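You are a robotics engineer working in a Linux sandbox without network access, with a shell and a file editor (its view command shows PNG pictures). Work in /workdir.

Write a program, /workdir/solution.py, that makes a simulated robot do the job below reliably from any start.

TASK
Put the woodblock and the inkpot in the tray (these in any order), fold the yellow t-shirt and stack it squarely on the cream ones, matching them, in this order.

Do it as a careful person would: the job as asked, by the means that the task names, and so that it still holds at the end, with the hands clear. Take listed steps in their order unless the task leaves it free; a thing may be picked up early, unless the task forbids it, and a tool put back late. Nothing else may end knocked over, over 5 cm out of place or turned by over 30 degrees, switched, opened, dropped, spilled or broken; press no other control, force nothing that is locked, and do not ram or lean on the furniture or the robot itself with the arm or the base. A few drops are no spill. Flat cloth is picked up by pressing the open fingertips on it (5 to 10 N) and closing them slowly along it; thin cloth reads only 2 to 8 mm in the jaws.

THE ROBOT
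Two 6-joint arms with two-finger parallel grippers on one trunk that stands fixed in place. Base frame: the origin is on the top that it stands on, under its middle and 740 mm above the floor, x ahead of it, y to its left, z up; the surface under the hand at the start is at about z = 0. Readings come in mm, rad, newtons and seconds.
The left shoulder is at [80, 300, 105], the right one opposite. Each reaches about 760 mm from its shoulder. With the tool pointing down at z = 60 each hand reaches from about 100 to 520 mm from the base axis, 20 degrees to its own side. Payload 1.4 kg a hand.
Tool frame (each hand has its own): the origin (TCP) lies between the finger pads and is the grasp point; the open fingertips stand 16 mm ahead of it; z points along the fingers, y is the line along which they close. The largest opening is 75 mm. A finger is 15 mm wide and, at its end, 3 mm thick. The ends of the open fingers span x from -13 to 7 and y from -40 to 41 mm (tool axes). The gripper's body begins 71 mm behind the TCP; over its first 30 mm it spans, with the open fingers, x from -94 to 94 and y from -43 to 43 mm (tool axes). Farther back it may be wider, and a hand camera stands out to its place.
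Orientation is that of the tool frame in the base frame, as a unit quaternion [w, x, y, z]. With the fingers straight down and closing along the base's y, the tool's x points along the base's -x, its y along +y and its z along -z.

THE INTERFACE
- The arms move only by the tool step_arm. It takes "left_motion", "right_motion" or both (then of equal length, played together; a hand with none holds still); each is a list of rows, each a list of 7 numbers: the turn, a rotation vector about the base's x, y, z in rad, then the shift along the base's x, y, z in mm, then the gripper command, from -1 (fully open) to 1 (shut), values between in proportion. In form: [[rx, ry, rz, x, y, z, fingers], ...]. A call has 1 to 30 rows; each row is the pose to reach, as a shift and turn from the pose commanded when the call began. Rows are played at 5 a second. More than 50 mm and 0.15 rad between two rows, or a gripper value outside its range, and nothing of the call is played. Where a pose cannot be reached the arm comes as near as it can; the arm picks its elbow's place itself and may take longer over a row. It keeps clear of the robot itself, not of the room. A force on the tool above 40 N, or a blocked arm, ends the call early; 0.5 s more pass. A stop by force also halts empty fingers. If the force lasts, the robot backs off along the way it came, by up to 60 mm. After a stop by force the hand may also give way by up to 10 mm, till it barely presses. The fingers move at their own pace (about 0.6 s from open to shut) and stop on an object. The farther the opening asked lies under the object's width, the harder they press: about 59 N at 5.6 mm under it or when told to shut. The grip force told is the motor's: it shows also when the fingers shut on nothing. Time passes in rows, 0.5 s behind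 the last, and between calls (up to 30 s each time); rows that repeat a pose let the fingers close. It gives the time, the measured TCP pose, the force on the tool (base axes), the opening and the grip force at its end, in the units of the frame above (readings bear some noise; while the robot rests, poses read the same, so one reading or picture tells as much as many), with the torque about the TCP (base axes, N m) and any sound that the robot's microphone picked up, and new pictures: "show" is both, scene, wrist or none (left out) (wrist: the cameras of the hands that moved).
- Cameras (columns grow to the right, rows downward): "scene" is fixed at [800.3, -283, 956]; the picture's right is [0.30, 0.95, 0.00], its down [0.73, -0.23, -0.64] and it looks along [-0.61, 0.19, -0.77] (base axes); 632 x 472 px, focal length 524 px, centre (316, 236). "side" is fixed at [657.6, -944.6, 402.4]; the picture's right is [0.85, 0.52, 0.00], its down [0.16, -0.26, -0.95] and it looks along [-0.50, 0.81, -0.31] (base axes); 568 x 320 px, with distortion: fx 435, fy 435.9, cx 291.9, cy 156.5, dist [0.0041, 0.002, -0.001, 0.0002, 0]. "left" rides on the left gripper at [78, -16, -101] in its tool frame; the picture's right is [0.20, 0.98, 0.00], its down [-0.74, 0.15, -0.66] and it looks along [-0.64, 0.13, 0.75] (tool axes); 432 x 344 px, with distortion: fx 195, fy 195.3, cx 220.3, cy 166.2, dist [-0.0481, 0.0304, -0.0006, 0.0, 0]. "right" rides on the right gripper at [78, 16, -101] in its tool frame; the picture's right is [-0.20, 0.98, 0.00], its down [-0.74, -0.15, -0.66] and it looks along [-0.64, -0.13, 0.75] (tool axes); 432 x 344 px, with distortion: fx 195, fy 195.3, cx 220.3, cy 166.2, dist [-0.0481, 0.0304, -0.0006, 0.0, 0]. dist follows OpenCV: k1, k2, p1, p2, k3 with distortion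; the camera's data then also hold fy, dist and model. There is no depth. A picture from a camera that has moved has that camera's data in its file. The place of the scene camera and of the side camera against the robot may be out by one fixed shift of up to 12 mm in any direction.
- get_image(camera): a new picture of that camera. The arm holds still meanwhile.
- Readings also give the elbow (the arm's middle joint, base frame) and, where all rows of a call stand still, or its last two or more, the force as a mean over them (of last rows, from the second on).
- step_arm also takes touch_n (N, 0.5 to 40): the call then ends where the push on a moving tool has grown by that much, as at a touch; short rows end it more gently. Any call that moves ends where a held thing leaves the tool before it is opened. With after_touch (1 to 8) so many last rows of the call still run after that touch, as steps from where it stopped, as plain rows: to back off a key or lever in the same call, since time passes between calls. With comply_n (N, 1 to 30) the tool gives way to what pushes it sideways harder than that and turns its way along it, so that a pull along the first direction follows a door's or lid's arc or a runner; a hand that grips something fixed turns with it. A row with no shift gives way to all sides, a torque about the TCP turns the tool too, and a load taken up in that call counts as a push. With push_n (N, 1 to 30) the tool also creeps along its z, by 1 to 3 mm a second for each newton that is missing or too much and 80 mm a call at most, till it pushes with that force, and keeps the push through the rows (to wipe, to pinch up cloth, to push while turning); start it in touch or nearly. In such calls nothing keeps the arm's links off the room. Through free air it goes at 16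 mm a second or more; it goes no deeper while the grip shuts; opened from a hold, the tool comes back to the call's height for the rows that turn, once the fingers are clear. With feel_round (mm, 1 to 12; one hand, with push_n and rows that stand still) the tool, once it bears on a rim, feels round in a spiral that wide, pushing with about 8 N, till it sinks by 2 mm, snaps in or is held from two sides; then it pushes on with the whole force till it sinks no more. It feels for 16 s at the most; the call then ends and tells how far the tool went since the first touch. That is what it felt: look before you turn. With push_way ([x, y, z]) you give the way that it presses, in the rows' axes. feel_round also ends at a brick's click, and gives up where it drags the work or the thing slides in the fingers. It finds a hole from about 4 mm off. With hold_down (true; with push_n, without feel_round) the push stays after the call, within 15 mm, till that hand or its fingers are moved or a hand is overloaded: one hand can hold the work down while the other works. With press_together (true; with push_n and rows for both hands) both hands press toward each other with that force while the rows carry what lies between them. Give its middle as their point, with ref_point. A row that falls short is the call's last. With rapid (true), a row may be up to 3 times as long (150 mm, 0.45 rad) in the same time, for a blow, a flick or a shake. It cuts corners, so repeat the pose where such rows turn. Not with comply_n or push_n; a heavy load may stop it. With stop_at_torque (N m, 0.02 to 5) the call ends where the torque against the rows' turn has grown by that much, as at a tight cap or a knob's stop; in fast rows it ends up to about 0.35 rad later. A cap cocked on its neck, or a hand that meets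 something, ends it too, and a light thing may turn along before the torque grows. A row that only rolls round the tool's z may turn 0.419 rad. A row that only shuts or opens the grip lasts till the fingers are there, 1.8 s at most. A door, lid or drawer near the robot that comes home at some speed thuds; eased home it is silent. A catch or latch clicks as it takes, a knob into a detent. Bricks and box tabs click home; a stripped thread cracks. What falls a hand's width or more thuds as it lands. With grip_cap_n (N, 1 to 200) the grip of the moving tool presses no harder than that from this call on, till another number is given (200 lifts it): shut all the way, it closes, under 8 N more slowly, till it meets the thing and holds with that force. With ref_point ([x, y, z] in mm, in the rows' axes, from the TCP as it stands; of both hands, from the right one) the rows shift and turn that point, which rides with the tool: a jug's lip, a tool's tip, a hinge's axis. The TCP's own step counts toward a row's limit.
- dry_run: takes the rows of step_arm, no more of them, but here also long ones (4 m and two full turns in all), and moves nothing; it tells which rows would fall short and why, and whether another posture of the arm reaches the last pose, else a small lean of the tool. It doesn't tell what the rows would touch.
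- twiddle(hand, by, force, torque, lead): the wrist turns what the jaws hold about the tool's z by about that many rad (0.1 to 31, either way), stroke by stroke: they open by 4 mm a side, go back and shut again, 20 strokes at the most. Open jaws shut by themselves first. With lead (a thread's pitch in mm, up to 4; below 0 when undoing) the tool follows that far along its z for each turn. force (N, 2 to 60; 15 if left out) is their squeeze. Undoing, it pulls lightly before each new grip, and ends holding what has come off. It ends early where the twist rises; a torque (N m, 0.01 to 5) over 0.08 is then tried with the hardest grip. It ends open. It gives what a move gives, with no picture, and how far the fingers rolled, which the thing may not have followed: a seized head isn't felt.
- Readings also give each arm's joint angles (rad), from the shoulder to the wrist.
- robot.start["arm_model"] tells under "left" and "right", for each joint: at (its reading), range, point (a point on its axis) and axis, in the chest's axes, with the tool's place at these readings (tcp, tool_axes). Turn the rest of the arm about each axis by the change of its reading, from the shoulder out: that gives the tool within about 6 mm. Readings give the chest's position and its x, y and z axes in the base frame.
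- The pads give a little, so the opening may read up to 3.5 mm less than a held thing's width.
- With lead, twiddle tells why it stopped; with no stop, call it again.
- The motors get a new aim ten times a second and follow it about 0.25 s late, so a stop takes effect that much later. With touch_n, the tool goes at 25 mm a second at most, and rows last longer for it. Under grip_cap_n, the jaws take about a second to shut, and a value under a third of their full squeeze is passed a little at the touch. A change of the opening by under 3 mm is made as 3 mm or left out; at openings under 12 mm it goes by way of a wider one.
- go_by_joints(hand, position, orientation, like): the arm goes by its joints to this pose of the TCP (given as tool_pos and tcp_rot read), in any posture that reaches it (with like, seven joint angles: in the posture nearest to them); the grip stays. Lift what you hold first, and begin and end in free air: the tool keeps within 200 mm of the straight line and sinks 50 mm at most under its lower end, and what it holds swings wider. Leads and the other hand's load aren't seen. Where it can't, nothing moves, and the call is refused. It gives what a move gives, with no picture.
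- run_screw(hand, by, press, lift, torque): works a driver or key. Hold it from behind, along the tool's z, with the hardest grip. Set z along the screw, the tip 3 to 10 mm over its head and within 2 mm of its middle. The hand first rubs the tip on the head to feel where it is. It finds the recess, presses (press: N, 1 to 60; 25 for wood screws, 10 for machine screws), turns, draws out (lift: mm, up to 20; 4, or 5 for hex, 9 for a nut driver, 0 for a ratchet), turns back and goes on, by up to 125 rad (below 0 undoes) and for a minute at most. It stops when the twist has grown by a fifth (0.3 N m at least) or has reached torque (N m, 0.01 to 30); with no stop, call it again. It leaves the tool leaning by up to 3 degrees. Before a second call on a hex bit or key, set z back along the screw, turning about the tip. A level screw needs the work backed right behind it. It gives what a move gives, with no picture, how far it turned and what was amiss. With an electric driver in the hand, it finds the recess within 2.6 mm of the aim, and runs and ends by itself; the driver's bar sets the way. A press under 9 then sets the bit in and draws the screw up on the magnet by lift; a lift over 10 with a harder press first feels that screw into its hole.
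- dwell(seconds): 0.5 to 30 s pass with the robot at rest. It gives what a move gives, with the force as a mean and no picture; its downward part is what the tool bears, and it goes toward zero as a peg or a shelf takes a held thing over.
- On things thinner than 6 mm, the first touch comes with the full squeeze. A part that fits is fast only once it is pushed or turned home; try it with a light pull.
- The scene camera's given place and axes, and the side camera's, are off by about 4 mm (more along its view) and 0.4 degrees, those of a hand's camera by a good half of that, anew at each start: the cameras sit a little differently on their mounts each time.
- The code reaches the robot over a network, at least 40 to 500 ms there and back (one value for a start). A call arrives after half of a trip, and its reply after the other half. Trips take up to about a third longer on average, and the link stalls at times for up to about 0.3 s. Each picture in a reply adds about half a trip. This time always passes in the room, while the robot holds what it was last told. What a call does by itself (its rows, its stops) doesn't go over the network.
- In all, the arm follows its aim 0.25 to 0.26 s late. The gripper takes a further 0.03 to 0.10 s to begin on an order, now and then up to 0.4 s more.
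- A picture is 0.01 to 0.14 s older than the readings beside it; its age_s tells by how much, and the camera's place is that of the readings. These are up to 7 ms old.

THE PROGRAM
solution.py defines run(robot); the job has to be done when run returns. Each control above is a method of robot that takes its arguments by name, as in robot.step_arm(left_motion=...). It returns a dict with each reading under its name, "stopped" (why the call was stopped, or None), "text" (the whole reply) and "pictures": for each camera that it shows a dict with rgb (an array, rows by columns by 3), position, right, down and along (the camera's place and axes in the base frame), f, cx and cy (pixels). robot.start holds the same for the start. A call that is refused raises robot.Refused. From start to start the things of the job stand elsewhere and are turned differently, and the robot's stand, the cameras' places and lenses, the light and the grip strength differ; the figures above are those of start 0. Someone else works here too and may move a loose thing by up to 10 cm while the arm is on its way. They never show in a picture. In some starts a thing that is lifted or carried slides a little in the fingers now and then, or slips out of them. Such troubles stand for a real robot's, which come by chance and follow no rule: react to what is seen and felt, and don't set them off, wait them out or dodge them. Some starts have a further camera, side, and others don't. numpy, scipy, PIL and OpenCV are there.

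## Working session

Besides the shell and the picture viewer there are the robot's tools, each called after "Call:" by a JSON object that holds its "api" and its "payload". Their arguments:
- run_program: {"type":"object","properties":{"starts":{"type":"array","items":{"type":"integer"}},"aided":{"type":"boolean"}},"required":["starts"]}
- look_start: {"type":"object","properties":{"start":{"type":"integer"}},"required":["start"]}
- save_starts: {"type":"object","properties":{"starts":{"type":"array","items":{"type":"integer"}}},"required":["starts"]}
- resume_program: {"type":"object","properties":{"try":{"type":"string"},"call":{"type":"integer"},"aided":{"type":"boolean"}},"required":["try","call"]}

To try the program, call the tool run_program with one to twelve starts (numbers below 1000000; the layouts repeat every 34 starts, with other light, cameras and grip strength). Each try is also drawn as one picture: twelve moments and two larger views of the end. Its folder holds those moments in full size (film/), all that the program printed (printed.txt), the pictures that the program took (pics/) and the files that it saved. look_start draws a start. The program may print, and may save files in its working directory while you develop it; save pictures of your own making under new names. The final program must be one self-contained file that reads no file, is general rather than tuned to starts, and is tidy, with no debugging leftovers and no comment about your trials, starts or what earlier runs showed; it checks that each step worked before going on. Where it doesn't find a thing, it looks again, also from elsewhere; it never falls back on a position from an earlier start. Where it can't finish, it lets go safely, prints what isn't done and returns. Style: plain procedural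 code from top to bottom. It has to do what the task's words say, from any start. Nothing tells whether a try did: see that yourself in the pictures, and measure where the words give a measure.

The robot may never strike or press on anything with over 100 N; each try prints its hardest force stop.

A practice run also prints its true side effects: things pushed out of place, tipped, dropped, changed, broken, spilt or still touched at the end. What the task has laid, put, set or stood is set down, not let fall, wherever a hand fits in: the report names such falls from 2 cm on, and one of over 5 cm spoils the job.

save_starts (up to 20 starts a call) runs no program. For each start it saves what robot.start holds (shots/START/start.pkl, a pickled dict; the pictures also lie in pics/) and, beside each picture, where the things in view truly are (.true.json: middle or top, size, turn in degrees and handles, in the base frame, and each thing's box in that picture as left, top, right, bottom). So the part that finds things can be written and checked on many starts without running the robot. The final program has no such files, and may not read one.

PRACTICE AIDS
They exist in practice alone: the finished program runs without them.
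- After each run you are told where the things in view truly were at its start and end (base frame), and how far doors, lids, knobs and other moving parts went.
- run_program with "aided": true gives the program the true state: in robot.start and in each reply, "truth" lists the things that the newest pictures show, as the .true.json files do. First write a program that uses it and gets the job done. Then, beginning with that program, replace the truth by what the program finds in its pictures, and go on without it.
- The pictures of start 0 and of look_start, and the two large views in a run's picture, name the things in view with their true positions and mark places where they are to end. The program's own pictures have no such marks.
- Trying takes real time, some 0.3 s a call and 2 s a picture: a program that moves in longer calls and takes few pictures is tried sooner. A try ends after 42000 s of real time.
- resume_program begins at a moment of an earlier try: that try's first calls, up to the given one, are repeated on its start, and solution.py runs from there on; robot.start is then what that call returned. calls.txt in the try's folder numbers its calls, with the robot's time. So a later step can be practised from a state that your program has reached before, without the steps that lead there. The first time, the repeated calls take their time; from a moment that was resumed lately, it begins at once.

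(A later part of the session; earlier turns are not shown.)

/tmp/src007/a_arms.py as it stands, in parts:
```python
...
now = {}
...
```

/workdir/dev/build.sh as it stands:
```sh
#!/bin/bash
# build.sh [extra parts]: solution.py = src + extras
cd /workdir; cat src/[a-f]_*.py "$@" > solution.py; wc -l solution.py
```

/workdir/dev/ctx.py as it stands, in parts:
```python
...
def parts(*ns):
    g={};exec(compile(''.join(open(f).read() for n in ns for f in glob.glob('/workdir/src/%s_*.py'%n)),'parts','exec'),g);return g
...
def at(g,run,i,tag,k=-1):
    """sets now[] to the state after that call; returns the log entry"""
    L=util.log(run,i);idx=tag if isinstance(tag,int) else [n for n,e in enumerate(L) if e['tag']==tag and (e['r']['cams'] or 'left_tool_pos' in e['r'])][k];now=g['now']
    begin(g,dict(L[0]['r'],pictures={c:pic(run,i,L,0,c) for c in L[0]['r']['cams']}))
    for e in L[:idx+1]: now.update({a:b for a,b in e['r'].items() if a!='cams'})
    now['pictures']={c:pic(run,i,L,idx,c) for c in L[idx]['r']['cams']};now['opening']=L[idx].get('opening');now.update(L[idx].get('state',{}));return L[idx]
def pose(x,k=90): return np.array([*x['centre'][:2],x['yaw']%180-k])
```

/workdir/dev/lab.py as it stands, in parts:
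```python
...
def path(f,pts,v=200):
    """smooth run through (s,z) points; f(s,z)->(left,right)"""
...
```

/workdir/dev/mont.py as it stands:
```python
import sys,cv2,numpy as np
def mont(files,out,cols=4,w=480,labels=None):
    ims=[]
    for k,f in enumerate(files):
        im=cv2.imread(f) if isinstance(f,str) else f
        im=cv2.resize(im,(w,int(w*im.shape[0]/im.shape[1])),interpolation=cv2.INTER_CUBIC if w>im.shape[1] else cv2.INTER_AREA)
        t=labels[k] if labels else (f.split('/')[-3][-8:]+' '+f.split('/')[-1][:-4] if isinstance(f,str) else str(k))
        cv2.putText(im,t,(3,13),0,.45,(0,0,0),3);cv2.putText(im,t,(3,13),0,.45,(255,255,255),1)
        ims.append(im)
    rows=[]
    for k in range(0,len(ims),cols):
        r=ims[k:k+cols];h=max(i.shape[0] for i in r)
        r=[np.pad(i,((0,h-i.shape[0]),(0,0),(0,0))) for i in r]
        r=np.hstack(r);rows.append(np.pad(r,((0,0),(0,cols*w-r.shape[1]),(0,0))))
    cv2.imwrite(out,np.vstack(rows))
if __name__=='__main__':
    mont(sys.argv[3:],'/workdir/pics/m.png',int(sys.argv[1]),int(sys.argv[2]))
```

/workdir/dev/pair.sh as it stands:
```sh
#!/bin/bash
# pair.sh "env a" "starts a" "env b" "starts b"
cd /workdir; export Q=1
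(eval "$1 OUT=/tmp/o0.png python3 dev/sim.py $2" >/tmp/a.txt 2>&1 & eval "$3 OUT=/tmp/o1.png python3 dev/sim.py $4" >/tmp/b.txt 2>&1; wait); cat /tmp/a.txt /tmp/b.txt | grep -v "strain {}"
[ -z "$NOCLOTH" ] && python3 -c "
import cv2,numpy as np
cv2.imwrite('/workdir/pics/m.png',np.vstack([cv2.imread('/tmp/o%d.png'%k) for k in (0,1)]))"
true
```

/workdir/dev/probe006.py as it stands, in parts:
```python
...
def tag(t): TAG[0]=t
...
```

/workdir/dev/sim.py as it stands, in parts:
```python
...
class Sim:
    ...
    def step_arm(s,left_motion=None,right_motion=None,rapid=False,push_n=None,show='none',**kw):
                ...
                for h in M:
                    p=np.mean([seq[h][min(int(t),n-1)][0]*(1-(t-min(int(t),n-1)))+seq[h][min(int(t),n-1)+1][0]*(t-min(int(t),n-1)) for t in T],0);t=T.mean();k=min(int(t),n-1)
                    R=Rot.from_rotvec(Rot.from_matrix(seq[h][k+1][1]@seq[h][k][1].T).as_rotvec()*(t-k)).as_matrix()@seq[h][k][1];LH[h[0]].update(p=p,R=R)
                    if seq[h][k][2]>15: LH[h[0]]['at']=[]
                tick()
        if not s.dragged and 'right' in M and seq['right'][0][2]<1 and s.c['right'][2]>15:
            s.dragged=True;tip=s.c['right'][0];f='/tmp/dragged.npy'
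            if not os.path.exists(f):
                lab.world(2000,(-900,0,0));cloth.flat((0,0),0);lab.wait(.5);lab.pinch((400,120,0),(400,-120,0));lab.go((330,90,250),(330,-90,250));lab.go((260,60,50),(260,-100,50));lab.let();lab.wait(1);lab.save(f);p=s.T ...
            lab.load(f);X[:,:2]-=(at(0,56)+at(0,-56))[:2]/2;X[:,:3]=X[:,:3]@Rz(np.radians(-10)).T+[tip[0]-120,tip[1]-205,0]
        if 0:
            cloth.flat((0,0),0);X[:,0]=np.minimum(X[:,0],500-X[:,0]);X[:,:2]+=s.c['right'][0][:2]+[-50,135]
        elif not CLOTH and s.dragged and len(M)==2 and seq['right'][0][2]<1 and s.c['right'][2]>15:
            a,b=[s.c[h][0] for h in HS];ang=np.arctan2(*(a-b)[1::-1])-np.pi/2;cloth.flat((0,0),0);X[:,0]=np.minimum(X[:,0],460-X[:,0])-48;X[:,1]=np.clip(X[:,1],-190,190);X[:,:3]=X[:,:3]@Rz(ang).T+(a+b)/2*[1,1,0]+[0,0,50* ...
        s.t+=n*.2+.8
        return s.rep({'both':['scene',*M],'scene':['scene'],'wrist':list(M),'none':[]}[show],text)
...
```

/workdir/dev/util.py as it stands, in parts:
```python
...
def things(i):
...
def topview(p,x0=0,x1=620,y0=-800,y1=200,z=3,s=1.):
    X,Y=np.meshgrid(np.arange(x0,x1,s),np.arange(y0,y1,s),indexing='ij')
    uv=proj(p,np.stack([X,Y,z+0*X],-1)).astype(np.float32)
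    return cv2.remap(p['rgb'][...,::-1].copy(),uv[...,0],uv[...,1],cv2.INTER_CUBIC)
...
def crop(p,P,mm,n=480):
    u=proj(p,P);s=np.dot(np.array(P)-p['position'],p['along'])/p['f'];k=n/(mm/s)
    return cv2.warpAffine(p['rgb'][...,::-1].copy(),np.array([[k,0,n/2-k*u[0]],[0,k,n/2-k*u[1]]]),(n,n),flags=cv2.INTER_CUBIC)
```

View /workdir/pics/m.png

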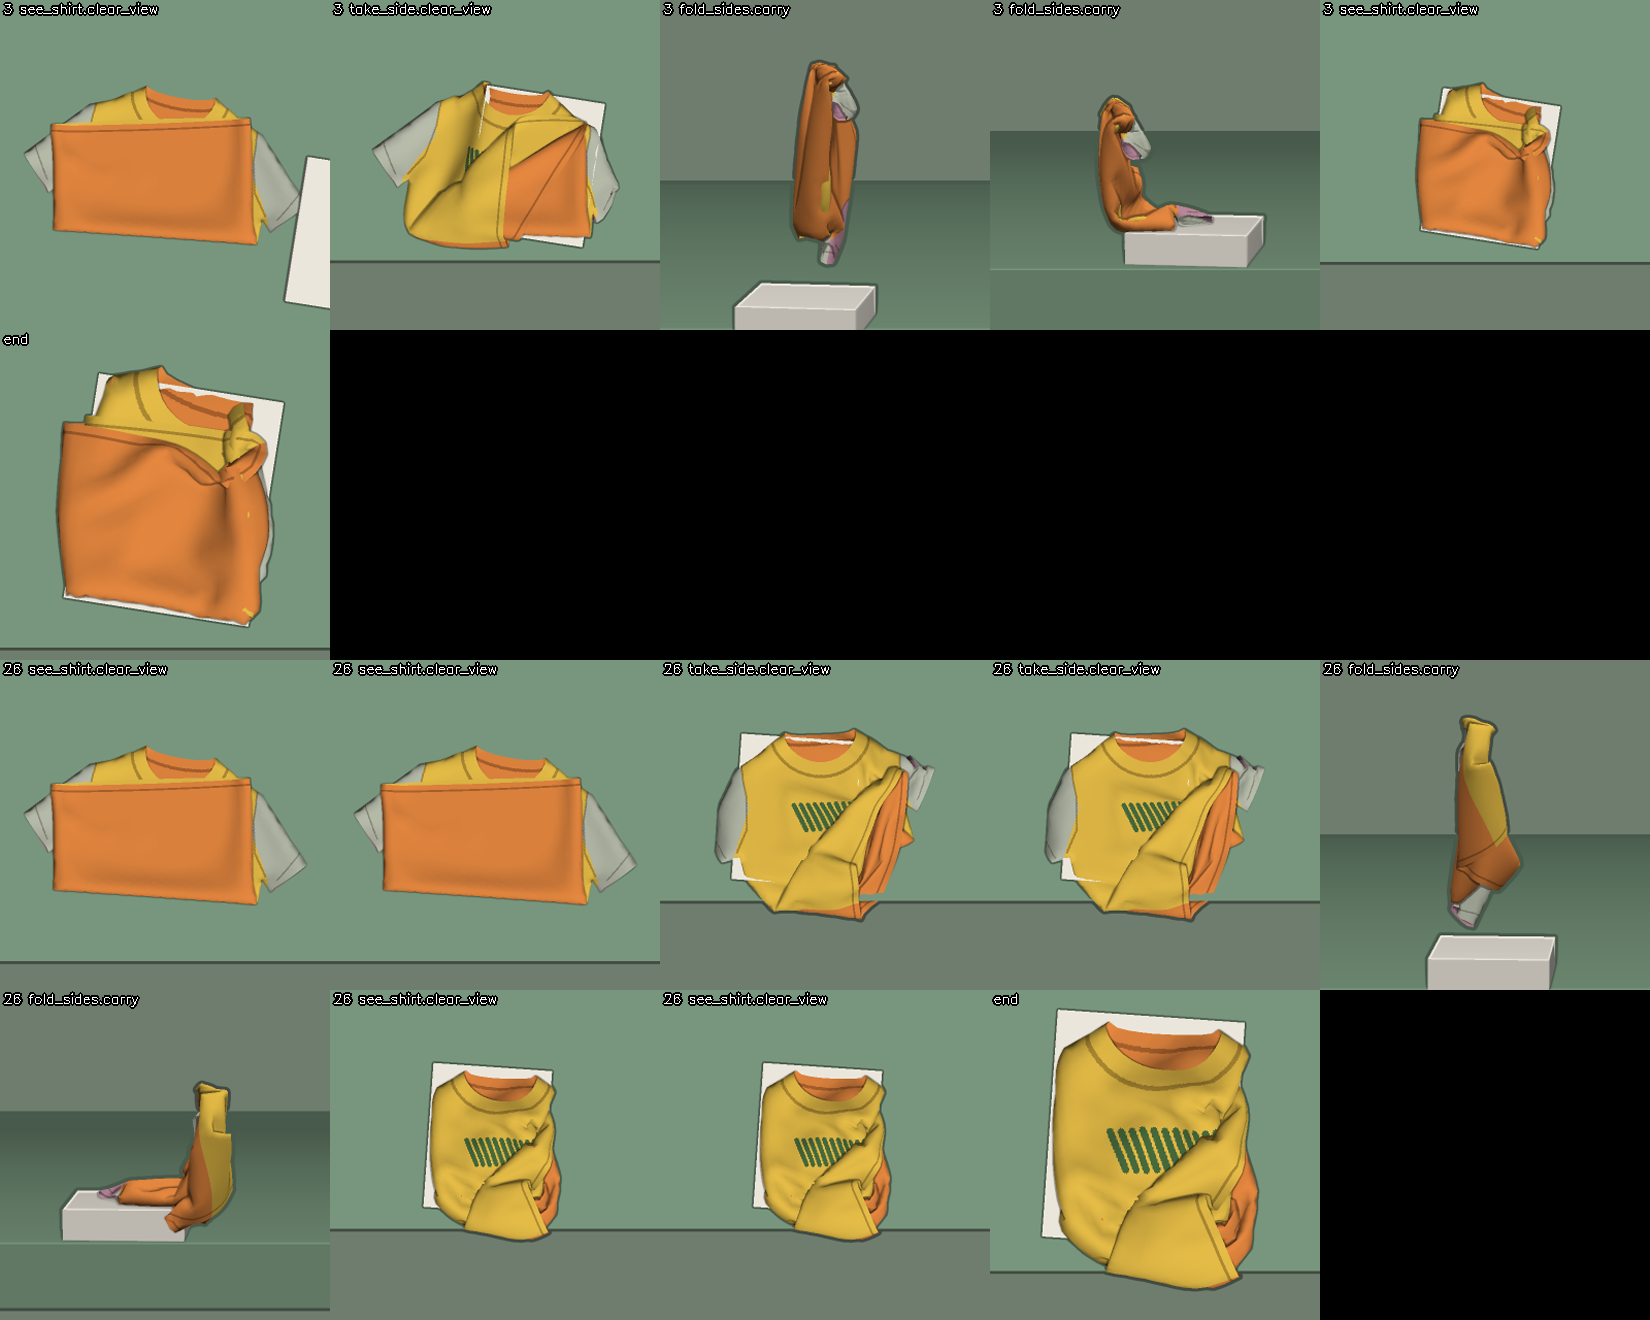

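```bash
cd /workdir; rm /tmp/dragged.npy; sed -i 's/lab.go((260,60,50),(260,-100,50))/lab.go((330,90,250),(330,-90,250));lab.go((230,70,150),(230,-100,150));lab.go((200,70,60),(200,-100,60));lab.go((170,60,20),(170,-100,20))/; s/lab.go((330,90,250),(330,-90,250));lab.go((330,90,250),(330,-90,250));lab.go((230,70,150),(230,-100,150));lab.go((200,70,60),(200,-100,60));lab.go((170,60,20),(170,-100,20))/lab.go((340,100,170),(340,-100,170));lab.go((200,90,130),(200,-90,130));lab.go((130,70,50),(130,-100,50));lab.go((190,60,50),(190,-100,50))/' dev/sim.py; grep -o "lab.pinch((400.*lab.save" dev/sim.py; TAGS="take_side.clear sides see_sh" COLS=6 W=300 dev/pair.sh "" "3" "sleep 25;MAT=1" "24"
```

```text
lab.pinch((400,120,0),(400,-120,0));lab.go((340,100,170),(340,-100,170));lab.go((200,90,130),(200,-90,130));lab.go((130,70,50),(130,-100,50));lab.go((190,60,50),(190,-100,50));lab.let();lab.wait(1);lab.save
start 3 time 94.8 calls 48 cpu 54.7 {} W 220 L 250 y0 -98 y1 122 x0 -134 x1 116 wn 190 wf 202 fill 81 neck 7 top 63 med 22 sd 16 steep 23
start 24 time 95.8 calls 48 cpu 52.2 {('fold_in_half.carry', 'left', 'jump'): 0.7, ('see_shirt.clear_view', 'right', 'jump'): 0.79} W 252 L 258 y0 -108 y1 144 x0 -104 x1 154 wn 200 wf 248 fill 78 neck -13 top 52 med 15 sd 15 steep 39
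```

View /workdir/pics/m.png

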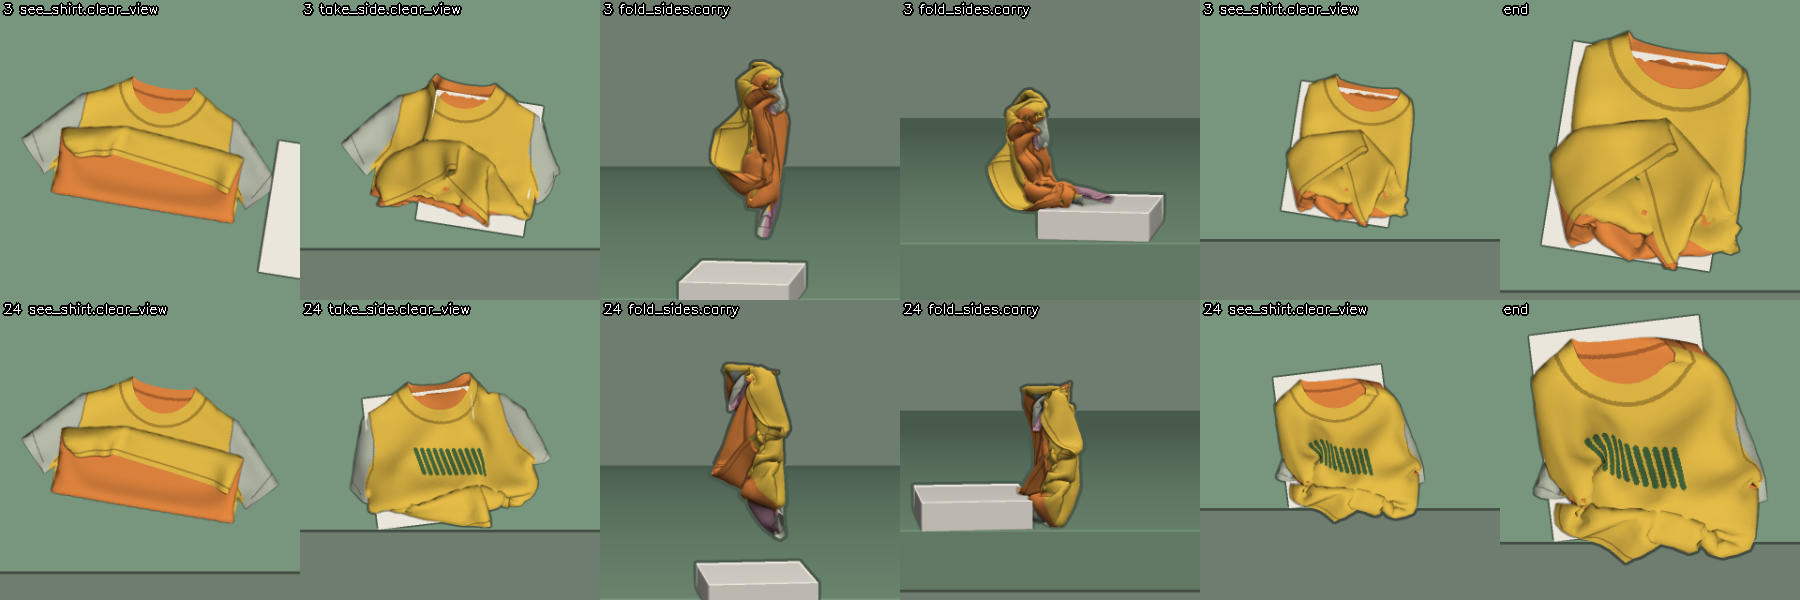

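```bash
cd /workdir; dev/build.sh dev/spy.py dev/var.py
```

```text
993 solution.py
```

Call:
{"api": "run_program", "payload": {"starts": [68,71,77,74,81,87,90,94,92,73,79,85], "aided": true}}

```text
start 68: the program ran to its end; ended at 139 s after 53 calls; force stops 0; side effects: none; picture: runs/008_start68/film.png
truly, at the start (base frame, mm): woodblock middle [477.0, 329.0, 10.0], turned -90.0 degrees; tray top [166.0, 48.0, 10.0], turned 88.0 degrees; inkpot middle [363.0, 303.0, 20.0], turned -81.0 degrees; yellow t-shirt middle [266.0, -548.0, 32.0], its own corners (two of the hem, then the upper outer ends) [[344.0, -561.0, 1.0], [272.0, -554.0, 1.0], [239.0, -441.0, 1.0], [303.0, -635.0, 1.0]], the middle of its top edge [189.0, -509.0, 5.0], 20% lying open; folded cream t-shirt middle [359.0, 42.0, 37.0], turned 88.0 degrees; folded cream t-shirt middle [352.0, 43.0, 16.0], turned 87.0 degrees; stock board middle [296.0, 43.0, 3.0], turned 88.0 degrees; tray middle [166.0, 48.0, 17.0], turned 88.0 degrees; purple block middle [350.0, 655.0, 12.0], turned -178.0 degrees
truly, at the end (base frame, mm): woodblock middle [168.0, 76.0, 20.0], turned 179.0 degrees; tray top [166.0, 48.0, 10.0], turned 87.0 degrees; inkpot middle [167.0, 6.0, 30.0], turned -81.0 degrees; yellow t-shirt middle [372.0, 38.0, 65.0], its own corners (two of the hem, then the upper outer ends) [[302.0, 79.0, 49.0], [349.0, 96.0, 62.0], [348.0, 24.0, 60.0], [360.0, 43.0, 52.0]], the middle of its top edge [276.0, 31.0, 54.0], 24% lying open; folded cream t-shirt middle [360.0, 42.0, 37.0], turned 87.0 degrees; folded cream t-shirt middle [352.0, 43.0, 16.0], turned 87.0 degrees; stock board middle [296.0, 43.0, 3.0], turned 87.0 degrees; tray middle [166.0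, 48.0, 17.0], turned 87.0 degrees
me 0 110 30 118 60 70
end [-102.  -84.] [112.  80.] [-83. -15.] 91.0

start 71: the program ran to its end; ended at 132 s after 65 calls; force stops 0; side effects: none; picture: runs/008_start71/film.png
truly, at the start (base frame, mm): woodblock middle [469.0, 236.0, 10.0], turned -113.0 degrees; tray top [239.0, 18.0, 10.0], turned 80.0 degrees; inkpot middle [377.0, 233.0, 20.0], turned -76.0 degrees; yellow t-shirt middle [362.0, -516.0, 32.0], its own corners (two of the hem, then the upper outer ends) [[441.0, -526.0, 1.0], [368.0, -521.0, 1.0], [332.0, -409.0, 1.0], [402.0, -601.0, 1.0]], the middle of its top edge [284.0, -478.0, 5.0], 21% lying open; folded cream t-shirt middle [430.0, -12.0, 37.0], turned 81.0 degrees; folded cream t-shirt middle [423.0, -6.0, 16.0], turned 80.0 degrees; stock board middle [367.0, -4.0, 3.0], turned 80.0 degrees; purple block middle [400.0, 605.0, 12.0], turned -178.0 degrees; tray middle [239.0, 18.0, 17.0], turned 80.0 degrees; address label middle [265.0, 665.0, 75.0], turned 90.0 degrees; label feeder middle [239.0, 665.0, 38.0], turned 90.0 degrees
truly, at the end (base frame, mm): woodblock middle [246.0, 57.0, 20.0], turned 170.0 degrees; tray top [239.0, 18.0, 10.0], turned 80.0 degrees; inkpot middle [238.0, -23.0, 30.0], turned -75.0 degrees; yellow t-shirt middle [441.0, -15.0, 65.0], its own corners (two of the hem, then the upper outer ends) [[521.0, 7.0, 54.0], [546.0, -74.0, 52.0], [343.0, -37.0, 67.0], [382.0, -7.0, 48.0]], the middle of its top edge [327.0, 2.0, 93.0], 29% lying open; folded cream t-shirt middle [431.0, -14.0, 37.0], turned 86.0 degrees; folded cream t-shirt middle [424.0, -5.0, 16.0], turned 80.0 degrees; stock board middle [367.0, -4.0, 3.0], turned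 80.0 degrees; tray middle [239.0, 18.0, 17.0], turned 80.0 degrees
me 3 120 15 126 60 70
end [-102.  -90.] [120. 104.] [-105.    9.] 112.0

start 77: the program ran to its end; ended at 147 s after 65 calls; force stops 0; side effects: none; picture: runs/008_start77/film.png
truly, at the start (base frame, mm): woodblock middle [424.0, 279.0, 10.0], turned -105.0 degrees; tray top [147.0, 53.0, 10.0], turned 97.0 degrees; inkpot middle [286.0, 262.0, 20.0], turned -96.0 degrees; yellow t-shirt middle [160.0, -522.0, 32.0], its own corners (two of the hem, then the upper outer ends) [[235.0, -546.0, 1.0], [165.0, -528.0, 1.0], [150.0, -412.0, 1.0], [182.0, -613.0, 1.0]], the middle of its top edge [90.0, -470.0, 5.0], 20% lying open; folded cream t-shirt middle [339.0, 78.0, 37.0], turned 97.0 degrees; folded cream t-shirt middle [330.0, 71.0, 16.0], turned 96.0 degrees; stock board middle [276.0, 68.0, 3.0], turned 97.0 degrees; purple block middle [300.0, 605.0, 12.0], turned -178.0 degrees; tray middle [147.0, 53.0, 17.0], turned 97.0 degrees; address label middle [165.0, 665.0, 75.0], turned 90.0 degrees
truly, at the end (base frame, mm): woodblock middle [145.0, 84.0, 20.0], turned -173.0 degrees; inkpot middle [150.0, 11.0, 30.0], turned -74.0 degrees; yellow t-shirt middle [351.0, 73.0, 63.0], its own corners (two of the hem, then the upper outer ends) [[294.0, 85.0, 64.0], [292.0, 65.0, 49.0], [329.0, 98.0, 51.0], [338.0, 46.0, 67.0]], the middle of its top edge [249.0, 58.0, 52.0], 27% lying open; folded cream t-shirt middle [340.0, 77.0, 37.0], turned 97.0 degrees; folded cream t-shirt middle [331.0, 70.0, 16.0], turned 96.0 degrees; stock board middle [277.0, 68.0, 3.0], turned 97.0 degrees; tray middle [148.0, 53.0, 17.0], turned 97.0 degrees; purple block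 middle [300.0, 605.0, 12.0], turned -178.0 degrees
truly, parts that move: door lever turns from 0 (shut) to 40 (open) degrees: -0 at the start, -0 to -0 on the way, -0 at the end
me 9 110 0 134 50 74
end [ -99. -101.] [111.  89.] [-88.  -2.] 111.0
patted [-100. -107.] [110.  75.] [-93.  -8.] 92.0

start 74: the program ran to its end; ended at 143 s after 68 calls; force stops 0; side effects: none; picture: runs/008_start74/film.png
truly, at the start (base frame, mm): woodblock middle [462.0, 216.0, 10.0], turned -93.0 degrees; tray top [172.0, 13.0, 10.0], turned 78.0 degrees; inkpot middle [306.0, 204.0, 20.0], turned -97.0 degrees; yellow t-shirt middle [183.0, -599.0, 32.0], its own corners (two of the hem, then the upper outer ends) [[258.0, -624.0, 1.0], [187.0, -605.0, 1.0], [175.0, -488.0, 1.0], [204.0, -691.0, 1.0]], the middle of its top edge [114.0, -546.0, 5.0], 21% lying open; purple block middle [350.0, 555.0, 12.0], turned -178.0 degrees; folded cream t-shirt middle [362.0, -27.0, 37.0], turned 78.0 degrees; folded cream t-shirt middle [355.0, -22.0, 16.0], turned 77.0 degrees; stock board middle [299.0, -15.0, 3.0], turned 78.0 degrees; address label middle [215.0, 615.0, 75.0], turned 90.0 degrees; tray middle [172.0, 13.0, 17.0], turned 78.0 degrees; label feeder middle [189.0, 615.0, 38.0], turned 90.0 degrees
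truly, at the end (base frame, mm): woodblock middle [180.0, 53.0, 20.0], turned -13.0 degrees; tray top [172.0, 13.0, 10.0], turned 77.0 degrees; inkpot middle [162.0, -26.0, 30.0], turned -88.0 degrees; yellow t-shirt middle [372.0, -56.0, 58.0], its own corners (two of the hem, then the upper outer ends) [[344.0, -17.0, 49.0], [286.0, 20.0, 56.0], [359.0, -87.0, 67.0], [380.0, -67.0, 49.0]], the middle of its top edge [267.0, -19.0, 51.0], 29% lying open; tray middle [172.0, 13.0, 17.0], turned 77.0 degrees; stock board middle [299.0, -16.0, 3.0], turned 77.0 degrees; folded cream t-shirt middle [362.0, -27.0, 37.0], turned 78.0 degrees; folded cream t-shirt middle [355.0, -23.0, 16.0], turned 77.0 degrees; purple block middle [350.0, 555.0, 12.0], turned -178.0 degrees; address label middle [215.0, 615.0, 75.0], turned 90.0 degrees
truly, parts that move: door lever turns from 0 (shut) to 40 (open) degrees: -0 at the start, -0 to -0 on the way, -0 at the end
me 6 120 30 118 50 74
end [ -88. -106.] [107.  71.] [-93.   2.] 97.0
patted [-110. -103.] [116.  60.] [-95. -12.] 84.0

start 81: the program ran to its end; ended at 120 s after 53 calls; force stops 0; side effects: none; picture: runs/008_start81/film.png
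truly, at the start (base frame, mm): woodblock middle [413.0, 340.0, 10.0], turned -105.0 degrees; tray top [188.0, 64.0, 10.0], turned 89.0 degrees; inkpot middle [325.0, 303.0, 20.0], turned -126.0 degrees; yellow t-shirt middle [320.0, -493.0, 32.0], its own corners (two of the hem, then the upper outer ends) [[398.0, -508.0, 1.0], [325.0, -499.0, 1.0], [296.0, -385.0, 1.0], [354.0, -581.0, 1.0]], the middle of its top edge [244.0, -451.0, 5.0], 20% lying open; folded cream t-shirt middle [382.0, 62.0, 37.0], turned 89.0 degrees; folded cream t-shirt middle [374.0, 62.0, 16.0], turned 88.0 degrees; stock board middle [318.0, 61.0, 3.0], turned 89.0 degrees; tray middle [188.0, 64.0, 17.0], turned 89.0 degrees; purple block middle [350.0, 655.0, 12.0], turned -178.0 degrees
truly, at the end (base frame, mm): woodblock middle [194.0, 102.0, 20.0], turned 179.0 degrees; tray top [188.0, 64.0, 10.0], turned 89.0 degrees; inkpot middle [175.0, 25.0, 30.0], turned -134.0 degrees; yellow t-shirt middle [402.0, 58.0, 65.0], its own corners (two of the hem, then the upper outer ends) [[384.0, 11.0, 62.0], [359.0, 18.0, 49.0], [369.0, 67.0, 53.0], [446.0, -5.0, 55.0]], the middle of its top edge [302.0, 40.0, 67.0], 25% lying open; folded cream t-shirt middle [377.0, 47.0, 37.0], turned 94.0 degrees; folded cream t-shirt middle [366.0, 46.0, 16.0], turned 92.0 degrees; stock board middle [318.0, 61.0, 3.0], turned 89.0 degrees; tray middle [188.0, 64.0, 17.0], turned 89.0 degrees
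me 13 110 15 126 60 70
end [-87. -69.] [111.  88.] [-75.  -2.] 104.0

start 87: the program ran to its end; ended at 115 s after 52 calls; force stops 0; side effects: none; picture: runs/008_start87/film.png
truly, at the start (base frame, mm): woodblock middle [524.0, 440.0, 10.0], turned -121.0 degrees; tray top [218.0, 206.0, 10.0], turned 85.0 degrees; inkpot middle [429.0, 446.0, 20.0], turned -101.0 degrees; yellow t-shirt middle [312.0, -372.0, 32.0], its own corners (two of the hem, then the upper outer ends) [[391.0, -367.0, 1.0], [319.0, -376.0, 1.0], [262.0, -274.0, 1.0], [368.0, -449.0, 1.0]], the middle of its top edge [228.0, -351.0, 5.0], 21% lying open; purple block middle [400.0, 805.0, 12.0], turned -178.0 degrees; address label middle [265.0, 865.0, 75.0], turned 90.0 degrees; label feeder middle [239.0, 865.0, 38.0], turned 90.0 degrees; tray middle [218.0, 206.0, 17.0], turned 85.0 degrees; stock board middle [347.0, 194.0, 3.0], turned 85.0 degrees; folded cream t-shirt middle [410.0, 190.0, 37.0], turned 85.0 degrees; folded cream t-shirt middle [403.0, 194.0, 16.0], turned 84.0 degrees
truly, at the end (base frame, mm): woodblock middle [220.0, 247.0, 20.0], turned -170.0 degrees; tray top [218.0, 206.0, 10.0], turned 85.0 degrees; inkpot middle [221.0, 163.0, 30.0], turned -128.0 degrees; yellow t-shirt middle [432.0, 176.0, 61.0], its own corners (two of the hem, then the upper outer ends) [[360.0, 189.0, 52.0], [354.0, 190.0, 55.0], [477.0, 197.0, 55.0], [465.0, 146.0, 49.0]], the middle of its top edge [328.0, 181.0, 67.0], 30% lying open; folded cream t-shirt middle [410.0, 191.0, 37.0], turned 85.0 degrees; stock board middle [347.0, 194.0, 3.0], turned 85.0 degrees; folded cream t-shirt middle [403.0, 194.0, 16.0], turned 84.0 degrees; tray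 middle [218.0, 206.0, 17.0], turned 85.0 degrees
me 19 120 0 134 60 70
end [-108. -120.] [112.  80.] [-81. -17.] 94.0

start 90: the program ran to its end; ended at 144 s after 64 calls; force stops 0; side effects: none; picture: runs/008_start90/film.png
truly, at the start (base frame, mm): woodblock middle [478.0, 219.0, 10.0], turned -89.0 degrees; tray top [202.0, 34.0, 10.0], turned 75.0 degrees; inkpot middle [326.0, 237.0, 20.0], turned -102.0 degrees; yellow t-shirt middle [189.0, -551.0, 32.0], its own corners (two of the hem, then the upper outer ends) [[267.0, -567.0, 1.0], [194.0, -557.0, 1.0], [166.0, -443.0, 1.0], [223.0, -639.0, 1.0]], the middle of its top edge [113.0, -509.0, 5.0], 21% lying open; purple block middle [350.0, 555.0, 12.0], turned -178.0 degrees; folded cream t-shirt middle [389.0, -15.0, 37.0], turned 75.0 degrees; folded cream t-shirt middle [383.0, -12.0, 16.0], turned 74.0 degrees; stock board middle [327.0, 0.0, 3.0], turned 75.0 degrees; tray middle [202.0, 34.0, 17.0], turned 75.0 degrees; address label middle [215.0, 615.0, 75.0], turned 90.0 degrees; label feeder middle [189.0, 615.0, 38.0], turned 90.0 degrees
truly, at the end (base frame, mm): woodblock middle [210.0, 72.0, 20.0], turned -15.0 degrees; tray top [202.0, 34.0, 10.0], turned 75.0 degrees; inkpot middle [187.0, -5.0, 30.0], turned -91.0 degrees; yellow t-shirt middle [419.0, -48.0, 56.0], its own corners (two of the hem, then the upper outer ends) [[392.0, -16.0, 51.0], [330.0, 15.0, 49.0], [416.0, -44.0, 67.0], [405.0, -27.0, 56.0]], the middle of its top edge [303.0, -8.0, 52.0], 30% lying open; tray middle [202.0, 34.0, 17.0], turned 75.0 degrees; stock board middle [327.0, 0.0, 3.0], turned 75.0 degrees; folded cream t-shirt middle [390.0, -14.0, 37.0], turned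 75.0 degrees; folded cream t-shirt middle [383.0, -12.0, 16.0], turned 74.0 degrees; purple block middle [350.0, 555.0, 12.0], turned -178.0 degrees; address label middle [215.0, 615.0, 75.0], turned 90.0 degrees
me 22 110 30 118 50 74
end [ -81. -111.] [137.  82.] [-88.  -4.] 88.0
patted [ -75. -115.] [139.  74.] [-86. -17.] 78.0

start 94: the program ran to its end; ended at 166 s after 78 calls; force stops 0; side effects: none; picture: runs/008_start94/film.png
truly, at the start (base frame, mm): woodblock middle [473.0, 271.0, 10.0], turned -121.0 degrees; tray top [194.0, 71.0, 10.0], turned 86.0 degrees; inkpot middle [348.0, 332.0, 20.0], turned -77.0 degrees; yellow t-shirt middle [285.0, -526.0, 32.0], its own corners (two of the hem, then the upper outer ends) [[364.0, -532.0, 1.0], [291.0, -530.0, 1.0], [249.0, -421.0, 1.0], [329.0, -609.0, 1.0]], the middle of its top edge [205.0, -493.0, 5.0], 21% lying open; folded cream t-shirt middle [387.0, 58.0, 37.0], turned 86.0 degrees; folded cream t-shirt middle [380.0, 61.0, 16.0], turned 85.0 degrees; stock board middle [324.0, 61.0, 3.0], turned 86.0 degrees; tray middle [194.0, 71.0, 17.0], turned 86.0 degrees; purple block middle [350.0, 655.0, 12.0], turned -178.0 degrees
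truly, at the end (base frame, mm): woodblock middle [198.0, 106.0, 20.0], turned 177.0 degrees; inkpot middle [191.0, 33.0, 30.0], turned -43.0 degrees; yellow t-shirt middle [399.0, 11.0, 53.0], its own corners (two of the hem, then the upper outer ends) [[348.0, 40.0, 49.0], [288.0, 36.0, 49.0], [408.0, -10.0, 67.0], [402.0, 13.0, 49.0]], the middle of its top edge [292.0, 32.0, 59.0], 28% lying open; tray middle [194.0, 71.0, 17.0], turned 86.0 degrees; stock board middle [324.0, 61.0, 3.0], turned 86.0 degrees; folded cream t-shirt middle [387.0, 58.0, 37.0], turned 86.0 degrees; folded cream t-shirt middle [380.0, 61.0, 16.0], turned 85.0 degrees
truly, parts that move: door lever turns from 0 (shut) to 40 (open) degrees: -0 at the start, -0 to -0 on the way, -0 at the end
me 26 120 15 126 50 74
STOP stow.set_down stopped in row 8 (left hand): the held thing left the tool; the commanded pose is now the measured one []
end [-109. -117.] [107.  53.] [-93.  -9.] 84.0
patted [-108. -124.] [111.  50.] [-93. -33.] 83.0

start 92: the program ran to its end; ended at 146 s after 56 calls; force stops 0; side effects: none; picture: runs/008_start92/film.png
truly, at the start (base frame, mm): woodblock middle [450.0, 298.0, 10.0], turned -78.0 degrees; tray top [212.0, 78.0, 10.0], turned 96.0 degrees; inkpot middle [345.0, 315.0, 20.0], turned -99.0 degrees; yellow t-shirt middle [197.0, -521.0, 32.0], its own corners (two of the hem, then the upper outer ends) [[275.0, -529.0, 1.0], [203.0, -526.0, 1.0], [164.0, -415.0, 1.0], [238.0, -606.0, 1.0]], the middle of its top edge [118.0, -485.0, 5.0], 20% lying open; folded cream t-shirt middle [404.0, 100.0, 37.0], turned 97.0 degrees; folded cream t-shirt middle [395.0, 94.0, 16.0], turned 95.0 degrees; stock board middle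 [341.0, 92.0, 3.0], turned 96.0 degrees; tray middle [212.0, 78.0, 17.0], turned 96.0 degrees; purple block middle [350.0, 655.0, 12.0], turned -178.0 degrees
truly, at the end (base frame, mm): woodblock middle [210.0, 121.0, 20.0], turned 9.0 degrees; tray top [212.0, 78.0, 10.0], turned 96.0 degrees; inkpot middle [221.0, 40.0, 30.0], turned -95.0 degrees; yellow t-shirt middle [415.0, 131.0, 48.0], its own corners (two of the hem, then the upper outer ends) [[358.0, 127.0, 51.0], [315.0, 204.0, 11.0], [358.0, 196.0, 17.0], [378.0, 171.0, 50.0]], the middle of its top edge [306.0, 85.0, 49.0], 34% lying open; folded cream t-shirt middle [402.0, 94.0, 37.0], turned 100.0 degrees; stock board middle [342.0, 91.0, 3.0], turned 96.0 degrees; folded cream t-shirt middle [393.0, 86.0, 16.0], turned 98.0 degrees; tray middle [212.0, 78.0, 17.0], turned 96.0 degrees
me 24 110 0 134 60 70
end [-83. -79.] [122. 151.] [-96.   8.] 81.0

start 73: the program ran to its end; ended at 126 s after 55 calls; force stops 0; side effects: shirt tray was pushed out of place; picture: runs/008_start73/film.png
truly, at the start (base frame, mm): woodblock middle [424.0, 295.0, 10.0], turned -64.0 degrees; tray top [221.0, 92.0, 10.0], turned 91.0 degrees; inkpot middle [319.0, 304.0, 20.0], turned -113.0 degrees; yellow t-shirt middle [316.0, -449.0, 32.0], its own corners (two of the hem, then the upper outer ends) [[393.0, -428.0, 1.0], [323.0, -451.0, 1.0], [247.0, -362.0, 1.0], [385.0, -513.0, 1.0]], the middle of its top edge [230.0, -444.0, 5.0], 21% lying open; folded cream t-shirt middle [415.0, 97.0, 37.0], turned 91.0 degrees; folded cream t-shirt middle [406.0, 95.0, 16.0], turned 90.0 degrees; stock board middle [351.0, 94.0, 3.0], turned 91.0 degrees; tray middle [221.0,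 92.0, 17.0], turned 91.0 degrees; purple block middle [350.0, 655.0, 12.0], turned -178.0 degrees
truly, at the end (base frame, mm): woodblock middle [183.0, -78.0, 14.0], turned 0.0 degrees; tray top [178.0, -120.0, 4.0], turned 82.0 degrees; inkpot middle [178.0, -163.0, 24.0], turned -120.0 degrees; yellow t-shirt middle [414.0, 99.0, 62.0], its own corners (two of the hem, then the upper outer ends) [[341.0, 86.0, 59.0], [314.0, 128.0, 55.0], [348.0, 107.0, 48.0], [410.0, 136.0, 68.0]], the middle of its top edge [311.0, 78.0, 49.0], 27% lying open; folded cream t-shirt middle [416.0, 96.0, 37.0], turned 91.0 degrees; folded cream t-shirt middle [407.0, 94.0, 16.0], turned 90.0 degrees; stock board middle [351.0, 94.0, 3.0], turned 91.0 degrees; tray middle [178.0, -120.0, 11.0], turned 82.0 degrees
me 5 120 30 118 60 70
end [-121. -107.] [108.  81.] [-105.  -16.] 93.0

start 79: the program ran to its end; ended at 174 s after 73 calls; force stops 0; side effects: none; picture: runs/008_start79/film.png
truly, at the start (base frame, mm): woodblock middle [469.0, 356.0, 10.0], turned -86.0 degrees; tray top [221.0, 102.0, 10.0], turned 103.0 degrees; inkpot middle [405.0, 384.0, 20.0], turned -80.0 degrees; yellow t-shirt middle [277.0, -409.0, 32.0], its own corners (two of the hem, then the upper outer ends) [[356.0, -404.0, 1.0], [284.0, -413.0, 1.0], [227.0, -311.0, 1.0], [332.0, -486.0, 1.0]], the middle of its top edge [193.0, -387.0, 5.0], 21% lying open; folded cream t-shirt middle [409.0, 147.0, 37.0], turned 103.0 degrees; folded cream t-shirt middle [401.0, 139.0, 16.0], turned 102.0 degrees; stock board middle [348.0, 131.0, 3.0], turned 103.0 degrees; tray middle [221.0, 102.0, 17.0], turned 103.0 degrees; purple block middle [400.0, 705.0, 12.0],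 turned -178.0 degrees
truly, at the end (base frame, mm): woodblock middle [206.0, 130.0, 20.0], turned 178.0 degrees; tray top [222.0, 102.0, 10.0], turned 103.0 degrees; inkpot middle [234.0, 57.0, 30.0], turned -84.0 degrees; yellow t-shirt middle [463.0, 164.0, 56.0], its own corners (two of the hem, then the upper outer ends) [[410.0, 163.0, 65.0], [580.0, 174.0, 2.0], [391.0, 134.0, 49.0], [464.0, 202.0, 66.0]], the middle of its top edge [353.0, 117.0, 49.0], 26% lying open; tray middle [222.0, 102.0, 17.0], turned 103.0 degrees; stock board middle [348.0, 131.0, 3.0], turned 103.0 degrees; folded cream t-shirt middle [406.0, 138.0, 37.0], turned 107.0 degrees; folded cream t-shirt middle [402.0, 138.0, 16.0], turned 102.0 degrees
me 11 110 15 126 50 74
end [-62. -78.] [183.  73.] [-58.  -9.] 96.0
patted [-73. -83.] [163.  76.] [-57.  -5.] 91.0

start 85: the program ran to its end; ended at 137 s after 63 calls; force stops 0; side effects: none; picture: runs/008_start85/film.png
truly, at the start (base frame, mm): woodblock middle [423.0, 232.0, 10.0], turned -113.0 degrees; tray top [160.0, -8.0, 10.0], turned 91.0 degrees; inkpot middle [297.0, 261.0, 20.0], turned -77.0 degrees; yellow t-shirt middle [195.0, -592.0, 32.0], its own corners (two of the hem, then the upper outer ends) [[272.0, -612.0, 1.0], [200.0, -598.0, 1.0], [179.0, -483.0, 1.0], [223.0, -682.0, 1.0]], the middle of its top edge [123.0, -544.0, 5.0], 21% lying open; folded cream t-shirt middle [353.0, -2.0, 37.0], turned 92.0 degrees; folded cream t-shirt middle [344.0, -4.0, 16.0], turned 90.0 degrees; stock board middle [290.0, -5.0, 3.0], turned 91.0 degrees; purple block middle [300.0, 605.0, 12.0], turned -178.0 degrees; tray middle [160.0, -8.0, 17.0], turned 91.0 degrees; address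 label middle [165.0, 665.0, 75.0], turned 90.0 degrees
truly, at the end (base frame, mm): woodblock middle [156.0, 33.0, 20.0], turned -177.0 degrees; tray top [160.0, -8.0, 10.0], turned 91.0 degrees; inkpot middle [162.0, -45.0, 30.0], turned -65.0 degrees; yellow t-shirt middle [379.0, -30.0, 58.0], its own corners (two of the hem, then the upper outer ends) [[321.0, 2.0, 54.0], [266.0, -10.0, 54.0], [359.0, -45.0, 65.0], [386.0, -27.0, 49.0]], the middle of its top edge [271.0, -22.0, 62.0], 28% lying open; folded cream t-shirt middle [353.0, -2.0, 37.0], turned 91.0 degrees; stock board middle [290.0, -5.0, 3.0], turned 91.0 degrees; tray middle [160.0, -8.0, 17.0], turned 91.0 degrees; folded cream t-shirt middle [345.0, -4.0, 16.0], turned 90.0 degrees
me 17 120 0 134 50 74
end [ -81. -110.] [121.  83.] [-84. -12.] 85.0
patted [ -80. -115.] [121.  85.] [-82. -19.] 82.0
```

```bash
cd /workdir; cat > dev/sheet.py <<'E'
"""sheet.py run ids.. : top views of each stage"""
import sys;sys.path.insert(0,'/workdir/dev')
from ctx import *
g=parts('a','b');now=g['now'];run=int(sys.argv[1]);ims=[];labs=[]
def last(L,tag,cam): 
    k=[n for n,e in enumerate(L) if e['tag']==tag and cam in e['r']['cams']];return k
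for i in map(int,sys.argv[2:]):
    L=util.log(run,i);p=pose(util.things(i)['cream1']);row=0
    for tag,z,mm,k in(('see_shirt.clear_view',4,520,0),('fold_in_half.carry',None,560,0),('take_side.clear_view',58,460,0),('fold_sides.carry',None,460,0),('fold_sides.carry',None,460,1),('see_shirt.clear_view',70,340,-1)):
        cam='side' if z is None and last(L,tag,'side') else 'scene';idx=last(L,tag,cam)
        if len(idx)<=max(k,0): ims.append(np.zeros((320,320,3),np.uint8));labs.append('');continue
        e=at(g,run,i,idx[k]);c=now['pictures'][cam];y=[util.yel(x) for x in L[:idx[k]+1] if util.yel(x)][-1];t=np.array(y['centre'])
        if z==70: t=p
        ims.append(util.crop(c,t,mm,320) if z is None else util.topview(c,t[0]-mm/2,t[0]+mm/2,t[1]-mm/2,t[1]+mm/2,z,mm/320));labs.append('%d %s'%(i,tag[:14]))
mont(ims,'/workdir/pics/m.png',6,320,labs)
E
python3 dev/sheet.py 8 68 71 77 74 81 87; cp pics/m.png pics/m1.png;  python3 dev/sheet.py 8 90 94 92 73 79 85
```

```text
(no output)
```

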